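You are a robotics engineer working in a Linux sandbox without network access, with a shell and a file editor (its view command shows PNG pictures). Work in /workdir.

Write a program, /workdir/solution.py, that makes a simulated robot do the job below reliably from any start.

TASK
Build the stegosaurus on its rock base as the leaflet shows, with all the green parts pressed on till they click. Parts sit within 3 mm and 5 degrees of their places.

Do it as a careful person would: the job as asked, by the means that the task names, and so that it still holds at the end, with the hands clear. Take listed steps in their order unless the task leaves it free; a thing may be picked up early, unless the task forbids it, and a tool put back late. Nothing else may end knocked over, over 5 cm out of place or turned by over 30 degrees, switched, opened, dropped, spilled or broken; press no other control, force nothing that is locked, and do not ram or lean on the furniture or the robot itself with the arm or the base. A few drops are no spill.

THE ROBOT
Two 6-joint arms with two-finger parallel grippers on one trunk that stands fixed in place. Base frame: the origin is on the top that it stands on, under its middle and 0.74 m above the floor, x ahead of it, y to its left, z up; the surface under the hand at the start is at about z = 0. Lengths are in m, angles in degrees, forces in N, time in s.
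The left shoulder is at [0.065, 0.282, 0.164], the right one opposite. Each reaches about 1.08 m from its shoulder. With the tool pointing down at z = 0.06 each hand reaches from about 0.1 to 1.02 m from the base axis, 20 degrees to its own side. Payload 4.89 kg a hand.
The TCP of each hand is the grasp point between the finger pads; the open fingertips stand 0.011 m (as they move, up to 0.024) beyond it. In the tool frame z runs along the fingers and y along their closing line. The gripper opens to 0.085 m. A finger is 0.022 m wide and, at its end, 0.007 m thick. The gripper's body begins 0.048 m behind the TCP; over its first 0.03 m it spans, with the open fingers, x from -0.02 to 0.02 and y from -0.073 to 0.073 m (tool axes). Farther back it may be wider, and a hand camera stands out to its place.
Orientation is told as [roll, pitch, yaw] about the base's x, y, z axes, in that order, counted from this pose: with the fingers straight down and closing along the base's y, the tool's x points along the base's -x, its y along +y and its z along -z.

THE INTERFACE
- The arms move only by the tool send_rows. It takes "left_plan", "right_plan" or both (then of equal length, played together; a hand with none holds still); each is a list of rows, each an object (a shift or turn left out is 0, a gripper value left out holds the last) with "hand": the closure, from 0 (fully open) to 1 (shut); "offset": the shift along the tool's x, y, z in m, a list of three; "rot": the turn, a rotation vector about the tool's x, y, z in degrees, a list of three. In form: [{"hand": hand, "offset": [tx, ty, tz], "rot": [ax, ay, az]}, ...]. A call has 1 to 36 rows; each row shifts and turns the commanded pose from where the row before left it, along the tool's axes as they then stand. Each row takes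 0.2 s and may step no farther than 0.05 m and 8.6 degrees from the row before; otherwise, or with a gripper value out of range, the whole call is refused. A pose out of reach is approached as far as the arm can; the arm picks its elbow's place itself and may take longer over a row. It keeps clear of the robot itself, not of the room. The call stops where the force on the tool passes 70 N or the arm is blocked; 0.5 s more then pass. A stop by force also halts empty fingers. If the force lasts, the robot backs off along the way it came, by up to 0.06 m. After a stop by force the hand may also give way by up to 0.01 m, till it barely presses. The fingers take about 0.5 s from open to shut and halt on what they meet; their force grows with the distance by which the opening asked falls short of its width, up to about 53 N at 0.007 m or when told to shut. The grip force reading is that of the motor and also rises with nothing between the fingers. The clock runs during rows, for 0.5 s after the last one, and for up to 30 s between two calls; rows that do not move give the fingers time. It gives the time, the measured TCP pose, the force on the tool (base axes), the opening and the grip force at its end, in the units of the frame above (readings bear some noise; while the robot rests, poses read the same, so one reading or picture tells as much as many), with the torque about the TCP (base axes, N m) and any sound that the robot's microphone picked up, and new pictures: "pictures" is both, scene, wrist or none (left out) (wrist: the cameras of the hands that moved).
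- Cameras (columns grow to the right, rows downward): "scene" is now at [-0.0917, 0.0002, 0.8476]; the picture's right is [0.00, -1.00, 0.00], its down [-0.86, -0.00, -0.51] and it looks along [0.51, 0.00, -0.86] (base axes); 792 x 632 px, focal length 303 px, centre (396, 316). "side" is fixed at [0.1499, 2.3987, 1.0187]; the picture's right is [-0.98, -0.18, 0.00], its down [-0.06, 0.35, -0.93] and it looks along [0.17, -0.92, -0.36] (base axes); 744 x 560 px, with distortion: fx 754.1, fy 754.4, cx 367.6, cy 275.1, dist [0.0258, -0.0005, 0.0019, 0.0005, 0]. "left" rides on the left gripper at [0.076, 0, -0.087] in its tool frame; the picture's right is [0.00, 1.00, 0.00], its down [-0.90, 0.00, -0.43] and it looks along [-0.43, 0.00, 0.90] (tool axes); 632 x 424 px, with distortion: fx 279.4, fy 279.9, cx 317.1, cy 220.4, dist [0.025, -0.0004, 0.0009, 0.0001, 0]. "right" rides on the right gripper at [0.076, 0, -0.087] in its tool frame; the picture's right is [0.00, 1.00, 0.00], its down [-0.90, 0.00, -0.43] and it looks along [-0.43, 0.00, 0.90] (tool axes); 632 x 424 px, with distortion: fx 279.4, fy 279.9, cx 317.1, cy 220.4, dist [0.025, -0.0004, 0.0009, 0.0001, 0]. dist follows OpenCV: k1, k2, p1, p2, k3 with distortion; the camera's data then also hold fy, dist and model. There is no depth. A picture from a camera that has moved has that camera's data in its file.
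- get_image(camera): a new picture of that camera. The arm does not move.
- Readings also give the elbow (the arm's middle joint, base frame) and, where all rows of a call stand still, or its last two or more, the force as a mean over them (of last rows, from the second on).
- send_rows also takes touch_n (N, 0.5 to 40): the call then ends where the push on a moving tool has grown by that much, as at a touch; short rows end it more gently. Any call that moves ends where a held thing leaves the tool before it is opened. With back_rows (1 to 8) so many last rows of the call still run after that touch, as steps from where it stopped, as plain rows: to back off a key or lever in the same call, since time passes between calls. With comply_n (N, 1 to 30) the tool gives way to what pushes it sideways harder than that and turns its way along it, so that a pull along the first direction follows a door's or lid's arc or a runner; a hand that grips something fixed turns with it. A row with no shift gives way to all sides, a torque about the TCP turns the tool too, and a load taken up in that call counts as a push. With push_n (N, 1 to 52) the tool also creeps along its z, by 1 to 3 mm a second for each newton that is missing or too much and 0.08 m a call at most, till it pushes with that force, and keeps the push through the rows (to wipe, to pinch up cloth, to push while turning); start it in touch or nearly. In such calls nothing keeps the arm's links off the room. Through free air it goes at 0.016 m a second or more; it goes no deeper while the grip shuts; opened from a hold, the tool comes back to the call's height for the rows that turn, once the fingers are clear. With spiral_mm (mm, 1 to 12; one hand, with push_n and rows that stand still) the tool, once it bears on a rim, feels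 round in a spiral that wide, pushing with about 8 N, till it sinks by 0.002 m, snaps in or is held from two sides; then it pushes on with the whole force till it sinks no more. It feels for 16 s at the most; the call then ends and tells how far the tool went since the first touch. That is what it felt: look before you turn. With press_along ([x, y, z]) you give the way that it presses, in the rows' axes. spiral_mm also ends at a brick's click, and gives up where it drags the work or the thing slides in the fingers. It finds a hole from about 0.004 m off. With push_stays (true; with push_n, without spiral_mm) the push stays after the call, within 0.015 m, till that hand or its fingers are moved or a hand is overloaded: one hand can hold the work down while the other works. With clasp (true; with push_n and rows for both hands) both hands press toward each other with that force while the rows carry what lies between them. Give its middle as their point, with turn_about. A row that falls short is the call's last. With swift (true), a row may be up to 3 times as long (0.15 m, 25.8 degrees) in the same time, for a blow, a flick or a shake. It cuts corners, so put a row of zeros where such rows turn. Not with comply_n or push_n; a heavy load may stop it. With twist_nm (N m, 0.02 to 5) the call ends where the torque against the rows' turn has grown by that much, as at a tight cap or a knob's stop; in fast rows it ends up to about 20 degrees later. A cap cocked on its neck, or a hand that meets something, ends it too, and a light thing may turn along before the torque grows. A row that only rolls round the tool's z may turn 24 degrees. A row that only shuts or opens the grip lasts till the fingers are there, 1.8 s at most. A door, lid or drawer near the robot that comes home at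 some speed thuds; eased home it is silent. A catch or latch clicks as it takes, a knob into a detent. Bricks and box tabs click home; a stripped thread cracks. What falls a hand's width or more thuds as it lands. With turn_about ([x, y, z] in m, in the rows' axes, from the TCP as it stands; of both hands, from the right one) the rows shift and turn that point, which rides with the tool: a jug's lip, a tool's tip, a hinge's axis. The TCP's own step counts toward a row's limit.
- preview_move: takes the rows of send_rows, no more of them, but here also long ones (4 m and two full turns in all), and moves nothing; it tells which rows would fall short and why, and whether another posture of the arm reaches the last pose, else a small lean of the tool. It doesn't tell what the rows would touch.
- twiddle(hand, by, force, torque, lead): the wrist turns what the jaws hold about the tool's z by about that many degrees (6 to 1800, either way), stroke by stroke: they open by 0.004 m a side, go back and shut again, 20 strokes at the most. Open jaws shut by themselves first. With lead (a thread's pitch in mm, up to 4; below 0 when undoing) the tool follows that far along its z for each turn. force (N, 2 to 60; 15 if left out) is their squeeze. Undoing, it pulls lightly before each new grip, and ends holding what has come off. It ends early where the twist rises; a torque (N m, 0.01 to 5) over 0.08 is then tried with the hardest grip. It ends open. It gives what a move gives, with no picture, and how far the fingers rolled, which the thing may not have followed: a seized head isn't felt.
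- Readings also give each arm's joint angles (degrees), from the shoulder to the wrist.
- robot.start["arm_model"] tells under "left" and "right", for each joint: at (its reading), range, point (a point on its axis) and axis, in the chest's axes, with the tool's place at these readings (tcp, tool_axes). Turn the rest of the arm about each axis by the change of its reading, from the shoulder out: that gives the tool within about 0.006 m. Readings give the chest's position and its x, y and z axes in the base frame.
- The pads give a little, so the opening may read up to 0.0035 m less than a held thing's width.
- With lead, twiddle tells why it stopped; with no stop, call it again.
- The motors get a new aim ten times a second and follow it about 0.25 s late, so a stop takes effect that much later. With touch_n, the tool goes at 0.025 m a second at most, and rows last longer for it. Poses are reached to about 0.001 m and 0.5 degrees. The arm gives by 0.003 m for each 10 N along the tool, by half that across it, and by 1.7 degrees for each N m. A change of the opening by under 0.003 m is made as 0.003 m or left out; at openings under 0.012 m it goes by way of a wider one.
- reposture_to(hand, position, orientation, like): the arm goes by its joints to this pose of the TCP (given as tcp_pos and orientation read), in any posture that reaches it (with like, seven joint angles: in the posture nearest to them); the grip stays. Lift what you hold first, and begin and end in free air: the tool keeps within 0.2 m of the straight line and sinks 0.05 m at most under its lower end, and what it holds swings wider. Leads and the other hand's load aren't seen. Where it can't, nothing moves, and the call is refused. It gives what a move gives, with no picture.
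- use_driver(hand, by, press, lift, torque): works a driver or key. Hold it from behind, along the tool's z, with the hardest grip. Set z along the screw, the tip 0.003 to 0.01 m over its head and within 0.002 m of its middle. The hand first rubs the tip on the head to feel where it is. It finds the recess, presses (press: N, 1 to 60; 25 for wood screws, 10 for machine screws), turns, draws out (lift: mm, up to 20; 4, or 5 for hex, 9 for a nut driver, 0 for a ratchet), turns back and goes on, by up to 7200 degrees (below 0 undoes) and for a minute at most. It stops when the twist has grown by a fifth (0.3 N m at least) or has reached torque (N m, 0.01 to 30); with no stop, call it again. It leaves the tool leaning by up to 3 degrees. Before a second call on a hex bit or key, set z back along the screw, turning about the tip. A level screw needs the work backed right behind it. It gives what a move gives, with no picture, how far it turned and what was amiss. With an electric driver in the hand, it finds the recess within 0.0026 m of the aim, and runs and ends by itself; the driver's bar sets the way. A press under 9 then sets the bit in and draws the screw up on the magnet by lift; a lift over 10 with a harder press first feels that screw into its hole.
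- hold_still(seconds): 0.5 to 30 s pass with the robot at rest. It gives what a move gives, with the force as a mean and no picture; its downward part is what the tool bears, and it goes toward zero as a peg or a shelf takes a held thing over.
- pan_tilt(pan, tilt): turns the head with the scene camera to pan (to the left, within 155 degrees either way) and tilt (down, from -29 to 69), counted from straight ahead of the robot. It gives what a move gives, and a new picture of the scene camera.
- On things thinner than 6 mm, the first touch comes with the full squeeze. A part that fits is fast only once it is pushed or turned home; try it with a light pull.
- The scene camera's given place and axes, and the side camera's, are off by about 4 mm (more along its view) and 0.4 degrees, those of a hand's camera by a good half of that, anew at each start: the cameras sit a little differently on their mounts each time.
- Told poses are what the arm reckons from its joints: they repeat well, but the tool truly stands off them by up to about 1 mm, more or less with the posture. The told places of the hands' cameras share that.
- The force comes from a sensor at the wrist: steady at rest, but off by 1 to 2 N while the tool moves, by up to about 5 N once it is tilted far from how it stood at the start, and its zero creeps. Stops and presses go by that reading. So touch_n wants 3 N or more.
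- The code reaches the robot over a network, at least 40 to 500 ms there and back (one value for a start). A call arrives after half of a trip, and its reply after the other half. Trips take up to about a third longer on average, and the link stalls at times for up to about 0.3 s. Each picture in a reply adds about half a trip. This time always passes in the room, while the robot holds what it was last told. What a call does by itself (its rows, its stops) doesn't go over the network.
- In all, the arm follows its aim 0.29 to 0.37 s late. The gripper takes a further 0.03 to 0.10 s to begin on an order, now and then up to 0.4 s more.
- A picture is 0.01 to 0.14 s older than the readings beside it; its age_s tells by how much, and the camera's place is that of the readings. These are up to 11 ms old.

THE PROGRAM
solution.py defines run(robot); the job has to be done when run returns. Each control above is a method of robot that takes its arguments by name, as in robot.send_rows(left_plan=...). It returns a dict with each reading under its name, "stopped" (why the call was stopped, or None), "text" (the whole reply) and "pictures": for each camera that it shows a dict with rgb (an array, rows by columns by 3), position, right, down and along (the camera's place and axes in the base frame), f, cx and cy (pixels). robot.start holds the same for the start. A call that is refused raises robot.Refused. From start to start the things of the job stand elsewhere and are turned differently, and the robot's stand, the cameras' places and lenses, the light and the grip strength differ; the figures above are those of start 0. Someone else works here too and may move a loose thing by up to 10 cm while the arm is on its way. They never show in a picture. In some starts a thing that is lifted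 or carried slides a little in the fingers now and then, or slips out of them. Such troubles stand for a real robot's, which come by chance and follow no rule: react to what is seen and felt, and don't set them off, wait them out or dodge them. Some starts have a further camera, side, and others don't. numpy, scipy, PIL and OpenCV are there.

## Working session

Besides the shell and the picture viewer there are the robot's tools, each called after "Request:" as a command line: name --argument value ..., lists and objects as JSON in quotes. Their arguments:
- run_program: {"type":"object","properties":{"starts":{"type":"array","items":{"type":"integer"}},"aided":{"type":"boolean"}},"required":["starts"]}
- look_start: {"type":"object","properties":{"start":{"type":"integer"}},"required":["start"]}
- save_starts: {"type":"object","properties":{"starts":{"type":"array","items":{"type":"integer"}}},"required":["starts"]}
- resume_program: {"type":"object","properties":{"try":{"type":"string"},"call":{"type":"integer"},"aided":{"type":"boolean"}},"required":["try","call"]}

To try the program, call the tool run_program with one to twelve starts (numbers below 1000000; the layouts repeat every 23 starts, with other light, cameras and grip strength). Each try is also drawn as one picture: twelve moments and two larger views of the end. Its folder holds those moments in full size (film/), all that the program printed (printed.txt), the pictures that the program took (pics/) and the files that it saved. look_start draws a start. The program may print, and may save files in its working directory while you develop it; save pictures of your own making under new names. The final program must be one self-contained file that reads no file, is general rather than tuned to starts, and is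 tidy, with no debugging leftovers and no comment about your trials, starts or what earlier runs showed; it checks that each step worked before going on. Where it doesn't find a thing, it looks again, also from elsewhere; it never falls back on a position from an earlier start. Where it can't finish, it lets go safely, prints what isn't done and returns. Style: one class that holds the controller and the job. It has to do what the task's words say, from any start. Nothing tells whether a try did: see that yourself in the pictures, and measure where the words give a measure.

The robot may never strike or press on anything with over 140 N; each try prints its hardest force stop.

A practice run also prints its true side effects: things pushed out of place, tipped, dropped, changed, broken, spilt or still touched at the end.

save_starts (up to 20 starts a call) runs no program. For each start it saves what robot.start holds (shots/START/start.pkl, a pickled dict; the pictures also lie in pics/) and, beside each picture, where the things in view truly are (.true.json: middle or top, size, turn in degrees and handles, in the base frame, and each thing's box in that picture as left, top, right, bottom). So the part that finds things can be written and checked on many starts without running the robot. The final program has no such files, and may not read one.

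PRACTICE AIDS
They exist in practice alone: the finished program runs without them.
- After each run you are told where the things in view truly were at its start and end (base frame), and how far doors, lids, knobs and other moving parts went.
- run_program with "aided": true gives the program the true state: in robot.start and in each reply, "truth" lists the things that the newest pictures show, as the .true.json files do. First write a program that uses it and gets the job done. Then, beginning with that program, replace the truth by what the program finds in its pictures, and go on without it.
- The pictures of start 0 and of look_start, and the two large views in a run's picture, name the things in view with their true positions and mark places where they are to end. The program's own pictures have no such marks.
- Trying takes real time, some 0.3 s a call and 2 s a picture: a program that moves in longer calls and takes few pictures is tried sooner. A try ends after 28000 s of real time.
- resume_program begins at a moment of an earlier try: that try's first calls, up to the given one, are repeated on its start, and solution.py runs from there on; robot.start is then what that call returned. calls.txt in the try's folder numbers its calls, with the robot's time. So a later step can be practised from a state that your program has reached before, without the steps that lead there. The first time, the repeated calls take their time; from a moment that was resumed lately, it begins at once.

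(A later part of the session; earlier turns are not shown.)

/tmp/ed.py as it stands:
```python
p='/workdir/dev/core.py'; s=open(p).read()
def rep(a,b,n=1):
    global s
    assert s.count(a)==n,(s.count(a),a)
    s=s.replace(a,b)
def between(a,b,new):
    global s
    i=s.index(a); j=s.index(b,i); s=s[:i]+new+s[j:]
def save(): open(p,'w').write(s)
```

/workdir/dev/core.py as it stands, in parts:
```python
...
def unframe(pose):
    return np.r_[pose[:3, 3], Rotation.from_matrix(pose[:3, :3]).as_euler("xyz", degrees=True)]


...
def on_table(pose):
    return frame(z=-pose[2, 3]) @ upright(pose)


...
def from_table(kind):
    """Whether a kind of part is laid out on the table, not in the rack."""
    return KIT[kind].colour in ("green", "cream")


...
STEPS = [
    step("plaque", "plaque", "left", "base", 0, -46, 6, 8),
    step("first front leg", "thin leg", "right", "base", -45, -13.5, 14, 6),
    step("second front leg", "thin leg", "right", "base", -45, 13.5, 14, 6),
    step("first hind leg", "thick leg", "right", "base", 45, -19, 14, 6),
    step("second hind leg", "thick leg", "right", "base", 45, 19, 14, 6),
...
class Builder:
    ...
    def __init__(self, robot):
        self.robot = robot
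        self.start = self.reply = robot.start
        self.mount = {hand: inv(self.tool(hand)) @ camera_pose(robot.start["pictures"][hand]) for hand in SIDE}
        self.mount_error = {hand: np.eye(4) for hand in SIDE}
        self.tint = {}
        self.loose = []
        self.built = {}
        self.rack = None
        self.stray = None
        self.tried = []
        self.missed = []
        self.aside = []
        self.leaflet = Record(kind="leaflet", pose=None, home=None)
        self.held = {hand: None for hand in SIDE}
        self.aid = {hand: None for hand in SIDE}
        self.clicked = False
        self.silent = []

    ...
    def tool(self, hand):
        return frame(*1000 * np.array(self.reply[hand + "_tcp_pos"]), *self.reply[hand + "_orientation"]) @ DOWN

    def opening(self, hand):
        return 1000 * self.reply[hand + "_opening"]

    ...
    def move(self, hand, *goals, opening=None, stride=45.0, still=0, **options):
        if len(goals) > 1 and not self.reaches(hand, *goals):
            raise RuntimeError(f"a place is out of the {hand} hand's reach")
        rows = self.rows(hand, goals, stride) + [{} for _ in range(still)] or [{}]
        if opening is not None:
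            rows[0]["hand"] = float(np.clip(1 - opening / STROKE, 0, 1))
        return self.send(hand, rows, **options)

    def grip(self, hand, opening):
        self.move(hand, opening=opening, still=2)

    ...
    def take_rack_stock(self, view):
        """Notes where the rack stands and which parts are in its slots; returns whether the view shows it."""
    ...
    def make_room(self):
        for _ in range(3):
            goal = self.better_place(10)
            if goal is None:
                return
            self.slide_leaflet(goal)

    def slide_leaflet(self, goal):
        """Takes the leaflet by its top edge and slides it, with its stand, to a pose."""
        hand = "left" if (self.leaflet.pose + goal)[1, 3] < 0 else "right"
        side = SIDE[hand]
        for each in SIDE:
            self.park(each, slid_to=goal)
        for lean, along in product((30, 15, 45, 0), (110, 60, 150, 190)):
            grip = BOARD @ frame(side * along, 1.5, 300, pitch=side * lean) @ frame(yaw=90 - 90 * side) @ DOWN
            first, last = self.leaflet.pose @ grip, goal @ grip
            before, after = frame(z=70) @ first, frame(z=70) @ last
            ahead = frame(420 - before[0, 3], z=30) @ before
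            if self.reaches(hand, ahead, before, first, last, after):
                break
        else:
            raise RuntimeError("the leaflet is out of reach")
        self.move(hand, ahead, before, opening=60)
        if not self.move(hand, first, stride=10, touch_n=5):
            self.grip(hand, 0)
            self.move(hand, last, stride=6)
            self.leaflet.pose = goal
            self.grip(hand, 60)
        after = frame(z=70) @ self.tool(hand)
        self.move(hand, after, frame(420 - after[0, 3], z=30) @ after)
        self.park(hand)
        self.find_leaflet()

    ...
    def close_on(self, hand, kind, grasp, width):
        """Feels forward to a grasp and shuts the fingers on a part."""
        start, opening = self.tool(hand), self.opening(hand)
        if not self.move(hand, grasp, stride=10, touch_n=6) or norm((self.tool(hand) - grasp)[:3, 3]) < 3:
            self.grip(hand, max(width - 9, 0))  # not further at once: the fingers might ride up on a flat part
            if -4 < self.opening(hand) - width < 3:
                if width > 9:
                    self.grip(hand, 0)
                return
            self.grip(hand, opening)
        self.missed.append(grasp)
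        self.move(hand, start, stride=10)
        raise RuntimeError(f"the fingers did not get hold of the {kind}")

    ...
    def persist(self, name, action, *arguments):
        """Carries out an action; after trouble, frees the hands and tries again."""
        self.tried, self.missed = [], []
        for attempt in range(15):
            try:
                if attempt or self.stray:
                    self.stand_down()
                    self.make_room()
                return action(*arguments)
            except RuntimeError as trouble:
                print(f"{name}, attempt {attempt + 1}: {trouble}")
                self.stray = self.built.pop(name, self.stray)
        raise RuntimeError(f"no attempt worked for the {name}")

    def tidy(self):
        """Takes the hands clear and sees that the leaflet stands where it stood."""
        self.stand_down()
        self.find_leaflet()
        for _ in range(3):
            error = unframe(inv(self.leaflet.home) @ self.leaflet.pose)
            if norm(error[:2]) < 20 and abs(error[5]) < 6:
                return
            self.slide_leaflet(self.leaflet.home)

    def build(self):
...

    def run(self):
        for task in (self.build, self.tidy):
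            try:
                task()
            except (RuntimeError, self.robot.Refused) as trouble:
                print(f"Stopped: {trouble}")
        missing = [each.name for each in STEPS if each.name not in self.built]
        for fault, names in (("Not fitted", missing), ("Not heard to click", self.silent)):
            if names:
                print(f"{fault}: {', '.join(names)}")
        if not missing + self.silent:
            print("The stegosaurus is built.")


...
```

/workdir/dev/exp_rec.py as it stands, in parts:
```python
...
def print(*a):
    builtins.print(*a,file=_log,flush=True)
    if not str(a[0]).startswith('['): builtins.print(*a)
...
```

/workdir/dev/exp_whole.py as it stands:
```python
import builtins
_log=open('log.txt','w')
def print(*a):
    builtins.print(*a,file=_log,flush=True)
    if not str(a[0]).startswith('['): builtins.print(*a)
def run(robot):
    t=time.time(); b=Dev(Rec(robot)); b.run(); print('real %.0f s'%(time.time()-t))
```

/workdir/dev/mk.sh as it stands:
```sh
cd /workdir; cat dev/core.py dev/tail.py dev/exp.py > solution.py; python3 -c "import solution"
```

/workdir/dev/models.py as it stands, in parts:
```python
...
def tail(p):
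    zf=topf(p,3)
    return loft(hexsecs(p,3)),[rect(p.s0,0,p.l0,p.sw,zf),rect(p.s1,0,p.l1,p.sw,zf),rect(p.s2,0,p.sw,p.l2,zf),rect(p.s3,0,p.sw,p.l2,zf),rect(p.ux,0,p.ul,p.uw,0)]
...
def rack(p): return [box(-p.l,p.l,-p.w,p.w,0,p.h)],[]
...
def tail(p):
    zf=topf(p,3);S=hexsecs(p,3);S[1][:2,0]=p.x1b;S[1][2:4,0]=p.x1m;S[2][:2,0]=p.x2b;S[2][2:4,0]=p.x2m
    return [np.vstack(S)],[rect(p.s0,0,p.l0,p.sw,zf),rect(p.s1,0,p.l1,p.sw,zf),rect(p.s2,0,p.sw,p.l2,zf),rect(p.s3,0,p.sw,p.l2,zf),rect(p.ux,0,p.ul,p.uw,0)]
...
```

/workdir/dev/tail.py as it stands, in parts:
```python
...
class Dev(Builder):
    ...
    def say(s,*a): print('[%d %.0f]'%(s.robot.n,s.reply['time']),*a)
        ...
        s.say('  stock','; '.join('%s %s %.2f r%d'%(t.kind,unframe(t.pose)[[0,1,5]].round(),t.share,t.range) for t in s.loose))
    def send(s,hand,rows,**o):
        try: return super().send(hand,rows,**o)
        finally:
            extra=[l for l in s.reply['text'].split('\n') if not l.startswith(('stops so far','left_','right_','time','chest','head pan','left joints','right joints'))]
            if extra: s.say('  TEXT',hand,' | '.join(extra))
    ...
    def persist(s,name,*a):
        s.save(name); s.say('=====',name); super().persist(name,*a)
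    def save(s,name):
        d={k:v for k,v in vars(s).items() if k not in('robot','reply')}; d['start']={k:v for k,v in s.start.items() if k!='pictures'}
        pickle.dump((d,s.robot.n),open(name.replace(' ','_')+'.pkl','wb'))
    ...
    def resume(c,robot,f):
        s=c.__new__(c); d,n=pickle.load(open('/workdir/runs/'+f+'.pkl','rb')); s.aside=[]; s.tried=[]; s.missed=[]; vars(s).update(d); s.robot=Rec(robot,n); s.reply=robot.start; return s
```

```bash
cd /workdir; cat > /tmp/e1.py <<'E'
exec(open('/tmp/ed.py').read())
between('''            self.grip(hand, max(width - 9, 0))''','''            self.grip(hand, opening)
        self.missed''','''            if width > 14:  # shut all the way at once, the fingers might ride up on a flat part
                self.grip(hand, width - 9)
            if self.opening(hand) > width - 4:
                self.grip(hand, 0)
            if -4 < self.opening(hand) - width < 3:
                return
''')
save()
t=open('/workdir/dev/tail.py').read()
t=t.replace("    def send(s,hand","    def take_rack_stock(s,v):\n        s.quiet=1; r=super().take_rack_stock(v); s.quiet=0; s.say('  rack',unframe(s.rack.pose),len([t for t in s.loose if not from_table(t.kind)])); return r\n    def send(s,hand",1)
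open('/workdir/dev/tail.py','w').write(t)
E
python3 /tmp/e1.py; cat > dev/exp.py <<'E'
def run(robot):
    b=Dev.resume(robot,'040_start56/stand_230')
    step=[s for s in STEPS if s.name=='neck'][0]
    b.persist(step.name,b.do,step)
E
sh dev/mk.sh; rm -f log.txt; sed -n 228,233p runs/040_start56/calls.txt | cut -c1-150
```

```text
228 446.3 s send_rows
229 446.5 s preview_move
230 450.7 s send_rows
231 451.6 s preview_move
232 451.9 s preview_move
233 455.8 s send_rows
```

Request:
resume_program --try "040_start56" --call 230

```text
start 56: the program ran to its end; ended at 777 s after 435 calls; force stops 0; side effects: sg back is still touched; picture: runs/041_start56/film.png
truly, at the start (base frame, m): rock base middle [0.482, -0.061, 0.011], turned 69.0 degrees; model belly middle [0.528, -0.343, 0.016], turned 101.0 degrees; red back plate middle [0.539, 0.303, 0.03], turned 80.0 degrees; orange back plate middle [0.463, 0.215, 0.026], turned 80.0 degrees; orange back plate middle [0.489, 0.363, 0.026], turned 80.0 degrees; yellow back plate middle [0.531, 0.254, 0.023], turned 80.0 degrees; pink back plate middle [0.48, 0.313, 0.02], turned 80.0 degrees; yellow back plate middle [0.472, 0.264, 0.023], turned 80.0 degrees; pink back plate middle [0.548, 0.352, 0.02], turned 80.0 degrees; tail spike middle [0.497, 0.412, 0.024], turned 80.0 degrees; tail spike middle [0.557, 0.402, 0.024], turned 80.0 degrees; title plaque middle [0.522, 0.205, 0.018], turned 80.0 degrees; thin leg middle [0.566, -0.215, 0.022], turned 93.0 degrees; thin leg middle [0.603, -0.401, 0.022], turned 109.0 degrees; thick leg middle [0.645, -0.286, 0.022], turned 104.0 degrees; thick leg middle [0.651, -0.443, 0.022], turned 92.0 degrees
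truly, at the end (base frame, m): rock base middle [0.482, -0.061, 0.011], turned 68.0 degrees; model belly middle [0.48, -0.061, 0.066], turned 68.0 degrees; red back plate middle [0.539, 0.303, 0.03], turned 80.0 degrees; orange back plate middle [0.463, 0.215, 0.026], turned 80.0 degrees; orange back plate middle [0.489, 0.363, 0.026], turned 80.0 degrees; yellow back plate middle [0.531, 0.254, 0.023], turned 80.0 degrees; yellow back plate middle [0.472, 0.264, 0.023], turned 80.0 degrees; pink back plate middle [0.548, 0.352, 0.02], turned 80.0 degrees; tail spike middle [0.497, 0.412, 0.024], turned 80.0 degrees; tail spike middle [0.557, 0.402, 0.024], turned 80.0 degrees; title plaque middle [0.523, -0.078, 0.019], turned 68.0 degrees; thin leg middle [0.451, -0.098, 0.036], turned 68.0 degrees; thin leg middle [0.476, -0.108, 0.036], turned 68.0 degrees; thick leg middle [0.514, -0.026, 0.036], turned 68.0 degrees; thick leg middle [0.479, -0.012, 0.036], turned 68.0 degrees; model back middle [0.48, -0.061, 0.093], turned 68.0 degrees
d): the force on the tool changed by as much as was asked; the commanded pose now lies on the row's line, as far along as the tool got
[628 702]    push right 1 [-237.03   46.49  -74.37    0.09    0.11   20.66] F [0.6, -0.4, 1.2] open 36.4
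[630 705]   set [ 350.5  -265.47    0.35    0.09    0.11   89.74]
[637 722]   best base  0.84 [479.2  -58.18  -0.98  -0.64  -0.2   68.04] d [-0.77  0.92 -0.08  0.13 -0.07  0.18]
[637 722]   best rack  0.00 [510.28 308.24   0.     0.     0.    79.86] d [ 0.  0.  0.  0.  0. -0.]
[637 722]   STRAY neck [ 350.37 -300.1    13.92] 0.78 [ 350.42 -265.34    0.07    0.02   -0.01   90.1 ] right mid [ 350.49 -300.     13.56]
[637 722]   fit neck agree 0.78 [ 350.39 -265.11    0.33    0.02   -0.01   90.14] d [0.24 0.03 0.26 0.01 0.   0.04] 
[637 722]   fit neck agree 0.87 [ 350.3  -265.5     0.39    0.05    0.08   90.04] d [-0.15  0.12  0.32  0.03  0.1  -0.06] 
[637 722]   fit neck agree 0.74 [ 350.49 -265.47    0.26    0.02    0.01   90.13] d [-0.12 -0.07  0.19  0.    0.02  0.03] 
[638 722]   grasp (0, 49) gap 39.6
[639 722]   grasp (0, 49) gap 39.6
[641 731]   fit neck  0.73 [ 350.52 -265.36    0.14    0.18   -0.08   90.11] d [-0.01 -0.09  0.07  0.18 -0.08  0.01] 
[641 731]   fit neck agree 0.72 [ 350.76 -265.53    0.55    0.21    0.06   90.05] d [-0.18 -0.24  0.41  0.03  0.13 -0.05] 
[645 737]   closed right w 35 open 34.5 off [ 0.04  0.34 -0.33 -0.4   0.   -0.29]
[651 746]   best back  0.74 [480.21 -59.8   75.1    0.03  -0.19  68.06] d [-1.13 -1.54  1.1   0.03 -0.19  0.02]
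[653 751]    push left 8 [ 498.3  -15.7  127.5    0.1  -15.3 -112. ] F [-1.3, 2.9, 7.0] open 0.0
[654 753]    push left 25 [ 498.5  -15.7  127.5    0.2  -15.5 -112.1] F [-6.1, 5.2, 25.3] open 0.0
[657 758]   fit neck held 0.76 [ -8.66  -0.13  26.01 179.69  -0.32 179.55] d [-0.38  0.43  0.45 -0.09  0.4   0.74] 
[657 758]   best belly  0.85 [479.2  -61.12  50.3   -0.06   0.06  68.68] d [-1.6   0.44  0.3  -0.06  0.06  0.61]
[660 767]    push right 6 [ 0.25 -0.66  1.76 -0.01  0.02 -0.13] F [-0.4, -1.2, 5.0] open 34.5
[661 770]   TEXT right heard: snap
[661 770]    push right 26 [ 0.1  -0.35  0.23 -0.01 -0.38 -0.03] F [-4.1, -4.2, 24.7] open 34.5
[662 772]    push right 1 [ 0.21 -0.11  0.38  0.09 -0.08 -0.13] F [1.0, -0.8, 0.0] open 34.5
[665 777]   best belly  0.66 [479.06 -61.75  50.35  -0.     0.02  68.8 ] d [-0.64 -0.09  0.06  0.06 -0.05  0.12]
[665 777]   fit neck  0.73 [ 453.98 -126.97   74.41    0.02    0.01   68.6 ] d [ 1.12 -0.21  0.41  0.02  0.01 -0.2 ]
```

```bash
cd /workdir; grep -v "agree\|best rack\|best base" runs/041_start56/log.txt | cut -c1-220 | head -40
```

```text
grep: runs/041_start56/log.txt: No such file or directory
```

View /workdir/runs/041_start56/film.png

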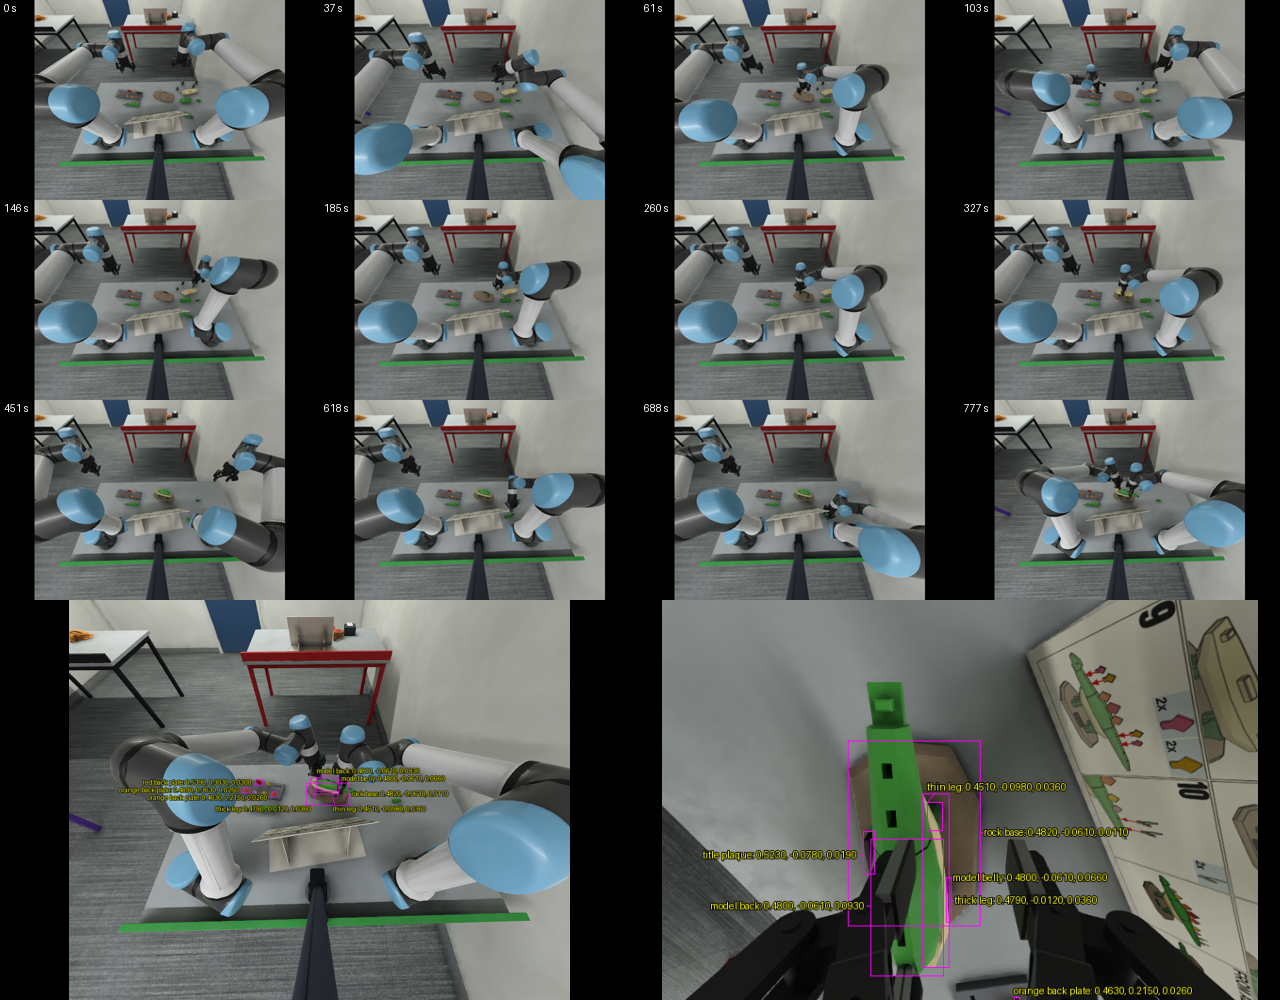

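```bash
cd /workdir; ls runs/041_start56 | grep -v "^v"; grep -v "agree\|best rack\|best base" runs/041_start56/printed.txt | cut -c1-220 | head -30; cat dev/mk.sh
```

```text
calls.txt
film
film.png
neck.pkl
pics
printed.txt
solution.py
stand_236.pkl
[230 451] ===== neck
[236 456]   STANDUP
[243 470]   STRAY neck [ 203.45 -299.32   14.33] 0.77 [ 217.21 -266.93    0.09    0.01    0.1    65.91] right mid [ 203.08 -298.54   13.65]
[249 470]   grasp None None
[511 481]   SHOVE right [ 175.76 -298.56   27.47    0.     45.      0.  ] [ 240.76 -298.56   27.47    0.     45.      0.  ]
[516 618]   set [ 281.75 -266.47    0.09    0.      0.     65.91]
[523 633]   STRAY neck [ 267.61 -298.1    13.59] 0.77 [ 244.48 -261.13    0.23   -0.01   -0.    110.91] right mid [ 256.84 -293.5    13.73]
[529 633]   grasp None None
[617 644]   PINCH right [ 244.48 -261.13    0.23    0.      0.    110.91] tool [ 243.42 -251.36   28.93    5.07  -19.93  114.53] 37 hold [  9.51  -2.5   28.7    5.07 -19.93   3.63]
[622 691]   closed right w 37 open 36.4 off [ 0.5   0.02 -0.04  0.21  0.24 -0.14]
[623 693]   SETDOWN right
[627 700]   TEXT right stopped in row 11 (right hand): the force on the tool changed by as much as was asked; the commanded pose now lies on the row's line, as far along as the tool got
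[628 702]    push right 1 [-237.03   46.49  -74.37    0.09    0.11   20.66] F [0.6, -0.4, 1.2] open 36.4
[630 705]   set [ 350.5  -265.47    0.35    0.09    0.11   89.74]
[637 722]   STRAY neck [ 350.37 -300.1    13.92] 0.78 [ 350.42 -265.34    0.07    0.02   -0.01   90.1 ] right mid [ 350.49 -300.     13.56]
[638 722]   grasp (0, 49) gap 39.6
[639 722]   grasp (0, 49) gap 39.6
[641 731]   fit neck  0.73 [ 350.52 -265.36    0.14    0.18   -0.08   90.11] d [-0.01 -0.09  0.07  0.18 -0.08  0.01] 
[645 737]   closed right w 35 open 34.5 off [ 0.04  0.34 -0.33 -0.4   0.   -0.29]
[651 746]   best back  0.74 [480.21 -59.8   75.1    0.03  -0.19  68.06] d [-1.13 -1.54  1.1   0.03 -0.19  0.02]
[653 751]    push left 8 [ 498.3  -15.7  127.5    0.1  -15.3 -112. ] F [-1.3, 2.9, 7.0] open 0.0
[654 753]    push left 25 [ 498.5  -15.7  127.5    0.2  -15.5 -112.1] F [-6.1, 5.2, 25.3] open 0.0
[657 758]   fit neck held 0.76 [ -8.66  -0.13  26.01 179.69  -0.32 179.55] d [-0.38  0.43  0.45 -0.09  0.4   0.74] 
[657 758]   best belly  0.85 [479.2  -61.12  50.3   -0.06   0.06  68.68] d [-1.6   0.44  0.3  -0.06  0.06  0.61]
[660 767]    push right 6 [ 0.25 -0.66  1.76 -0.01  0.02 -0.13] F [-0.4, -1.2, 5.0] open 34.5
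[661 770]   TEXT right heard: snap
[661 770]    push right 26 [ 0.1  -0.35  0.23 -0.01 -0.38 -0.03] F [-4.1, -4.2, 24.7] open 34.5
[662 772]    push right 1 [ 0.21 -0.11  0.38  0.09 -0.08 -0.13] F [1.0, -0.8, 0.0] open 34.5
[665 777]   best belly  0.66 [479.06 -61.75  50.35  -0.     0.02  68.8 ] d [-0.64 -0.09  0.06  0.06 -0.05  0.12]
[665 777]   fit neck  0.73 [ 453.98 -126.97   74.41    0.02    0.01   68.6 ] d [ 1.12 -0.21  0.41  0.02  0.01 -0.2 ] 
cd /workdir; cat dev/core.py dev/tail.py dev/exp.py > solution.py; python3 -c "import solution"
```

```bash
cd /workdir; cat > /tmp/e1.py <<'E'
exec(open('/tmp/ed.py').read())
rep('''        self.start = self.reply = robot.start
''','''        self.troubles = RuntimeError, ValueError, robot.Refused
        self.start = self.reply = robot.start
''')
rep('''            except RuntimeError as trouble:
                print(f"{name}, attempt''','''            except self.troubles as trouble:
                print(f"{name}, attempt''')
between('''    def run(self):
        for task''','''        missing = [each''','''    def carry_out(self, task):
        """Returns whether a task ran to its end."""
        try:
            task()
        except self.troubles as trouble:
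            print(f"Stopped: {trouble}")
            return False
        return True

    def run(self):
        self.carry_out(self.build)
        if not any(self.carry_out(self.tidy) for _ in range(3)):
            print("The hands may not be clear, or the leaflet not back in its place.")
''')
rep('''            if norm(error[:2]) < 20 and abs(error[5]) < 6:
                return
            self.slide_leaflet(self.leaflet.home)
''','''            if norm(error[:2]) < 20 and abs(error[5]) < 6:
                return
            self.slide_leaflet(self.leaflet.home)
''')
save()
t=open('/workdir/dev/tail.py').read()
t=t.replace("k not in('robot','reply')","k not in('robot','reply','troubles')").replace("s.reply=robot.start; return s","s.reply=robot.start; s.troubles=RuntimeError,ValueError,robot.Refused; return s")
open('/workdir/dev/tail.py','w').write(t)
E
python3 /tmp/e1.py; tail -75 dev/core.py; cat > /tmp/unused.py <<'E'
import ast,re,sys
src=open('/workdir/dev/core.py').read(); tree=ast.parse(src)
names=[n.name for n in ast.walk(tree) if isinstance(n,(ast.FunctionDef,ast.ClassDef))]+[t.id for n in tree.body if isinstance(n,ast.Assign) for t in n.targets if isinstance(t,ast.Name)]+[a.asname or a.name for n in tree.body if isinstance(n,(ast.Import,ast.ImportFrom)) for a in n.names]
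print('once:',[n for n in names if len(re.findall(r'\b'+re.escape(n)+r'\b',src))<2])
for f in ast.walk(tree):
    if isinstance(f,ast.FunctionDef):
        st={n.id for n in ast.walk(f) if isinstance(n,ast.Name) and isinstance(n.ctx,ast.Store)}|{a.arg for a in f.args.args}
        ld={n.id for n in ast.walk(f) if isinstance(n,ast.Name) and isinstance(n.ctx,ast.Load)}
        u=st-ld-{'_','self'}
        if u: print(f.name,u)
print('long',[i+1 for i,l in enumerate(src.split('\n')) if len(l)>120])
E
python3 /tmp/unused.py; grep -n "#" dev/core.py | grep -v "# ----"
```

```text
                      if self.walled_in(Record(kind="pink plate", pose=self.rack.pose @ place))}:
            self.stand_down()
            self.view_rack(hand, shift)
            for part in [part for part in self.loose if not from_table(part.kind) and self.walled_in(part)]:
                self.make_stray(part)
                self.put_aside(hand)

    def do(self, step):
        self.check_room()
        if self.stray and not self.stayed_in_seat(step):
            self.stand_up(step.hand)
            self.take(step.hand, step.kind)
        self.withdraw(step.hand)
        self.give_aid(OTHER[step.hand], step.aid)
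        if step.name not in self.built:
            if not self.held[step.hand]:
                self.take(step.hand, step.kind)
            self.attach(step)
        self.secure(step)

    def persist(self, name, action, *arguments):
        """Carries out an action; after trouble, frees the hands and tries again."""
        self.tried, self.missed = [], []
        for attempt in range(15):
            try:
                if attempt or self.stray:
                    self.stand_down()
                    self.make_room()
                return action(*arguments)
            except self.troubles as trouble:
                print(f"{name}, attempt {attempt + 1}: {trouble}")
                self.stray = self.built.pop(name, self.stray)
        raise RuntimeError(f"no attempt worked for the {name}")

    def tidy(self):
        """Takes the hands clear and sees that the leaflet stands where it stood."""
        self.stand_down()
        self.find_leaflet()
        for _ in range(3):
            error = unframe(inv(self.leaflet.home) @ self.leaflet.pose)
            if norm(error[:2]) < 20 and abs(error[5]) < 6:
                return
            self.slide_leaflet(self.leaflet.home)

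    def build(self):
        self.prepare()
        for each in STEPS:
            if each.kind == "tail":
                self.persist("room for the tail", self.clear_rack, each.hand)
            self.make_stray(next((part for part in self.aside if part.kind == each.kind), None))
            self.persist(each.name, self.do, each)

    def carry_out(self, task):
        """Returns whether a task ran to its end."""
        try:
            task()
        except self.troubles as trouble:
            print(f"Stopped: {trouble}")
            return False
        return True

    def run(self):
        self.carry_out(self.build)
        if not any(self.carry_out(self.tidy) for _ in range(3)):
            print("The hands may not be clear, or the leaflet not back in its place.")
        missing = [each.name for each in STEPS if each.name not in self.built]
        for fault, names in (("Not fitted", missing), ("Not heard to click", self.silent)):
            if names:
                print(f"{fault}: {', '.join(names)}")
        if not missing + self.silent:
            print("The stegosaurus is built.")


def run(robot):
    Builder(robot).run()
once: ['__init__']
find_outline {'score'}
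long []
48:DOWN = np.diag([-1.0, 1.0, -1.0, 1.0])  # the tool's axes at orientation zero
138:BOARD = frame(roll=-30.5)  # the leaflet leans back on its stand
188:# Hue (the angle of log red/green and log blue/green), its tolerance, and the least strength.
225:WRIST_CENTRE = (0, 0, -242)  # where the last two joints' axes meet
226:WRIST_OFFSET = 134  # how far that point stands beside the arm's plane
629:# The leaflet's steps: what goes where on what, how deep it sinks in, and how the other hand keeps the
630:# model from tipping meanwhile (by pressing on its back with so many newtons, or by holding its head).
653:PLACES = {"base": np.eye(4)}  # the pose of each part on the base
656:HIGH = 320.0  # the height of the TCP for looking over the table and for waiting
657:# How far ahead, how far to its own side and how far turned a hand looks over the table.
661:NEARLY_HOME = 2.8  # the height over its seat up to which a part is surely in it
662:SEEN = 0.5  # the share of a thing's edges that must be found where its pose puts them
664:# How far a pose may be off, along and about the axes of the table or the tool, before it is fitted to pictures.
1028:        for share, self.rack.pose in fits:  # its edges are faint, so the parts help to decide
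1294:            if width > 14:  # shut all the way at once, the fingers might ride up on a flat part
1310:        if not from_table(part.kind) and 0.85 < pose[2, 2] < 0.999:  # its tab may be wedged in a slot
1320:        known[-40:] = True  # the gripper's body
1358:            # The stray part may lie on top of the model.
1702:        # Too little of a thin part shows between the fingers to search widely without cause.
```

```bash
cd /workdir; cat > /tmp/e1.py <<'E'
exec(open('/tmp/ed.py').read())
rep('''            self.move(hand, last, stride=6)
            self.leaflet.pose = goal
            self.grip(hand, 60)
''','''            try:
                self.move(hand, last, stride=6)
            finally:
                self.leaflet.pose = on_table(self.tool(hand) @ inv(grip))
                self.grip(hand, 60)
''')
rep('''        self.make_room()
        for hand in ("right", "left"):''','''        self.persist("leaflet", self.make_room)
        for hand in ("right", "left"):''')
save()
E
python3 /tmp/e1.py; cp dev/core.py dev/core_v10.py; cp dev/exp_whole.py dev/exp.py; cp dev/core.py solution.py; python3 -c "import solution"
```

```text
(no output)
```

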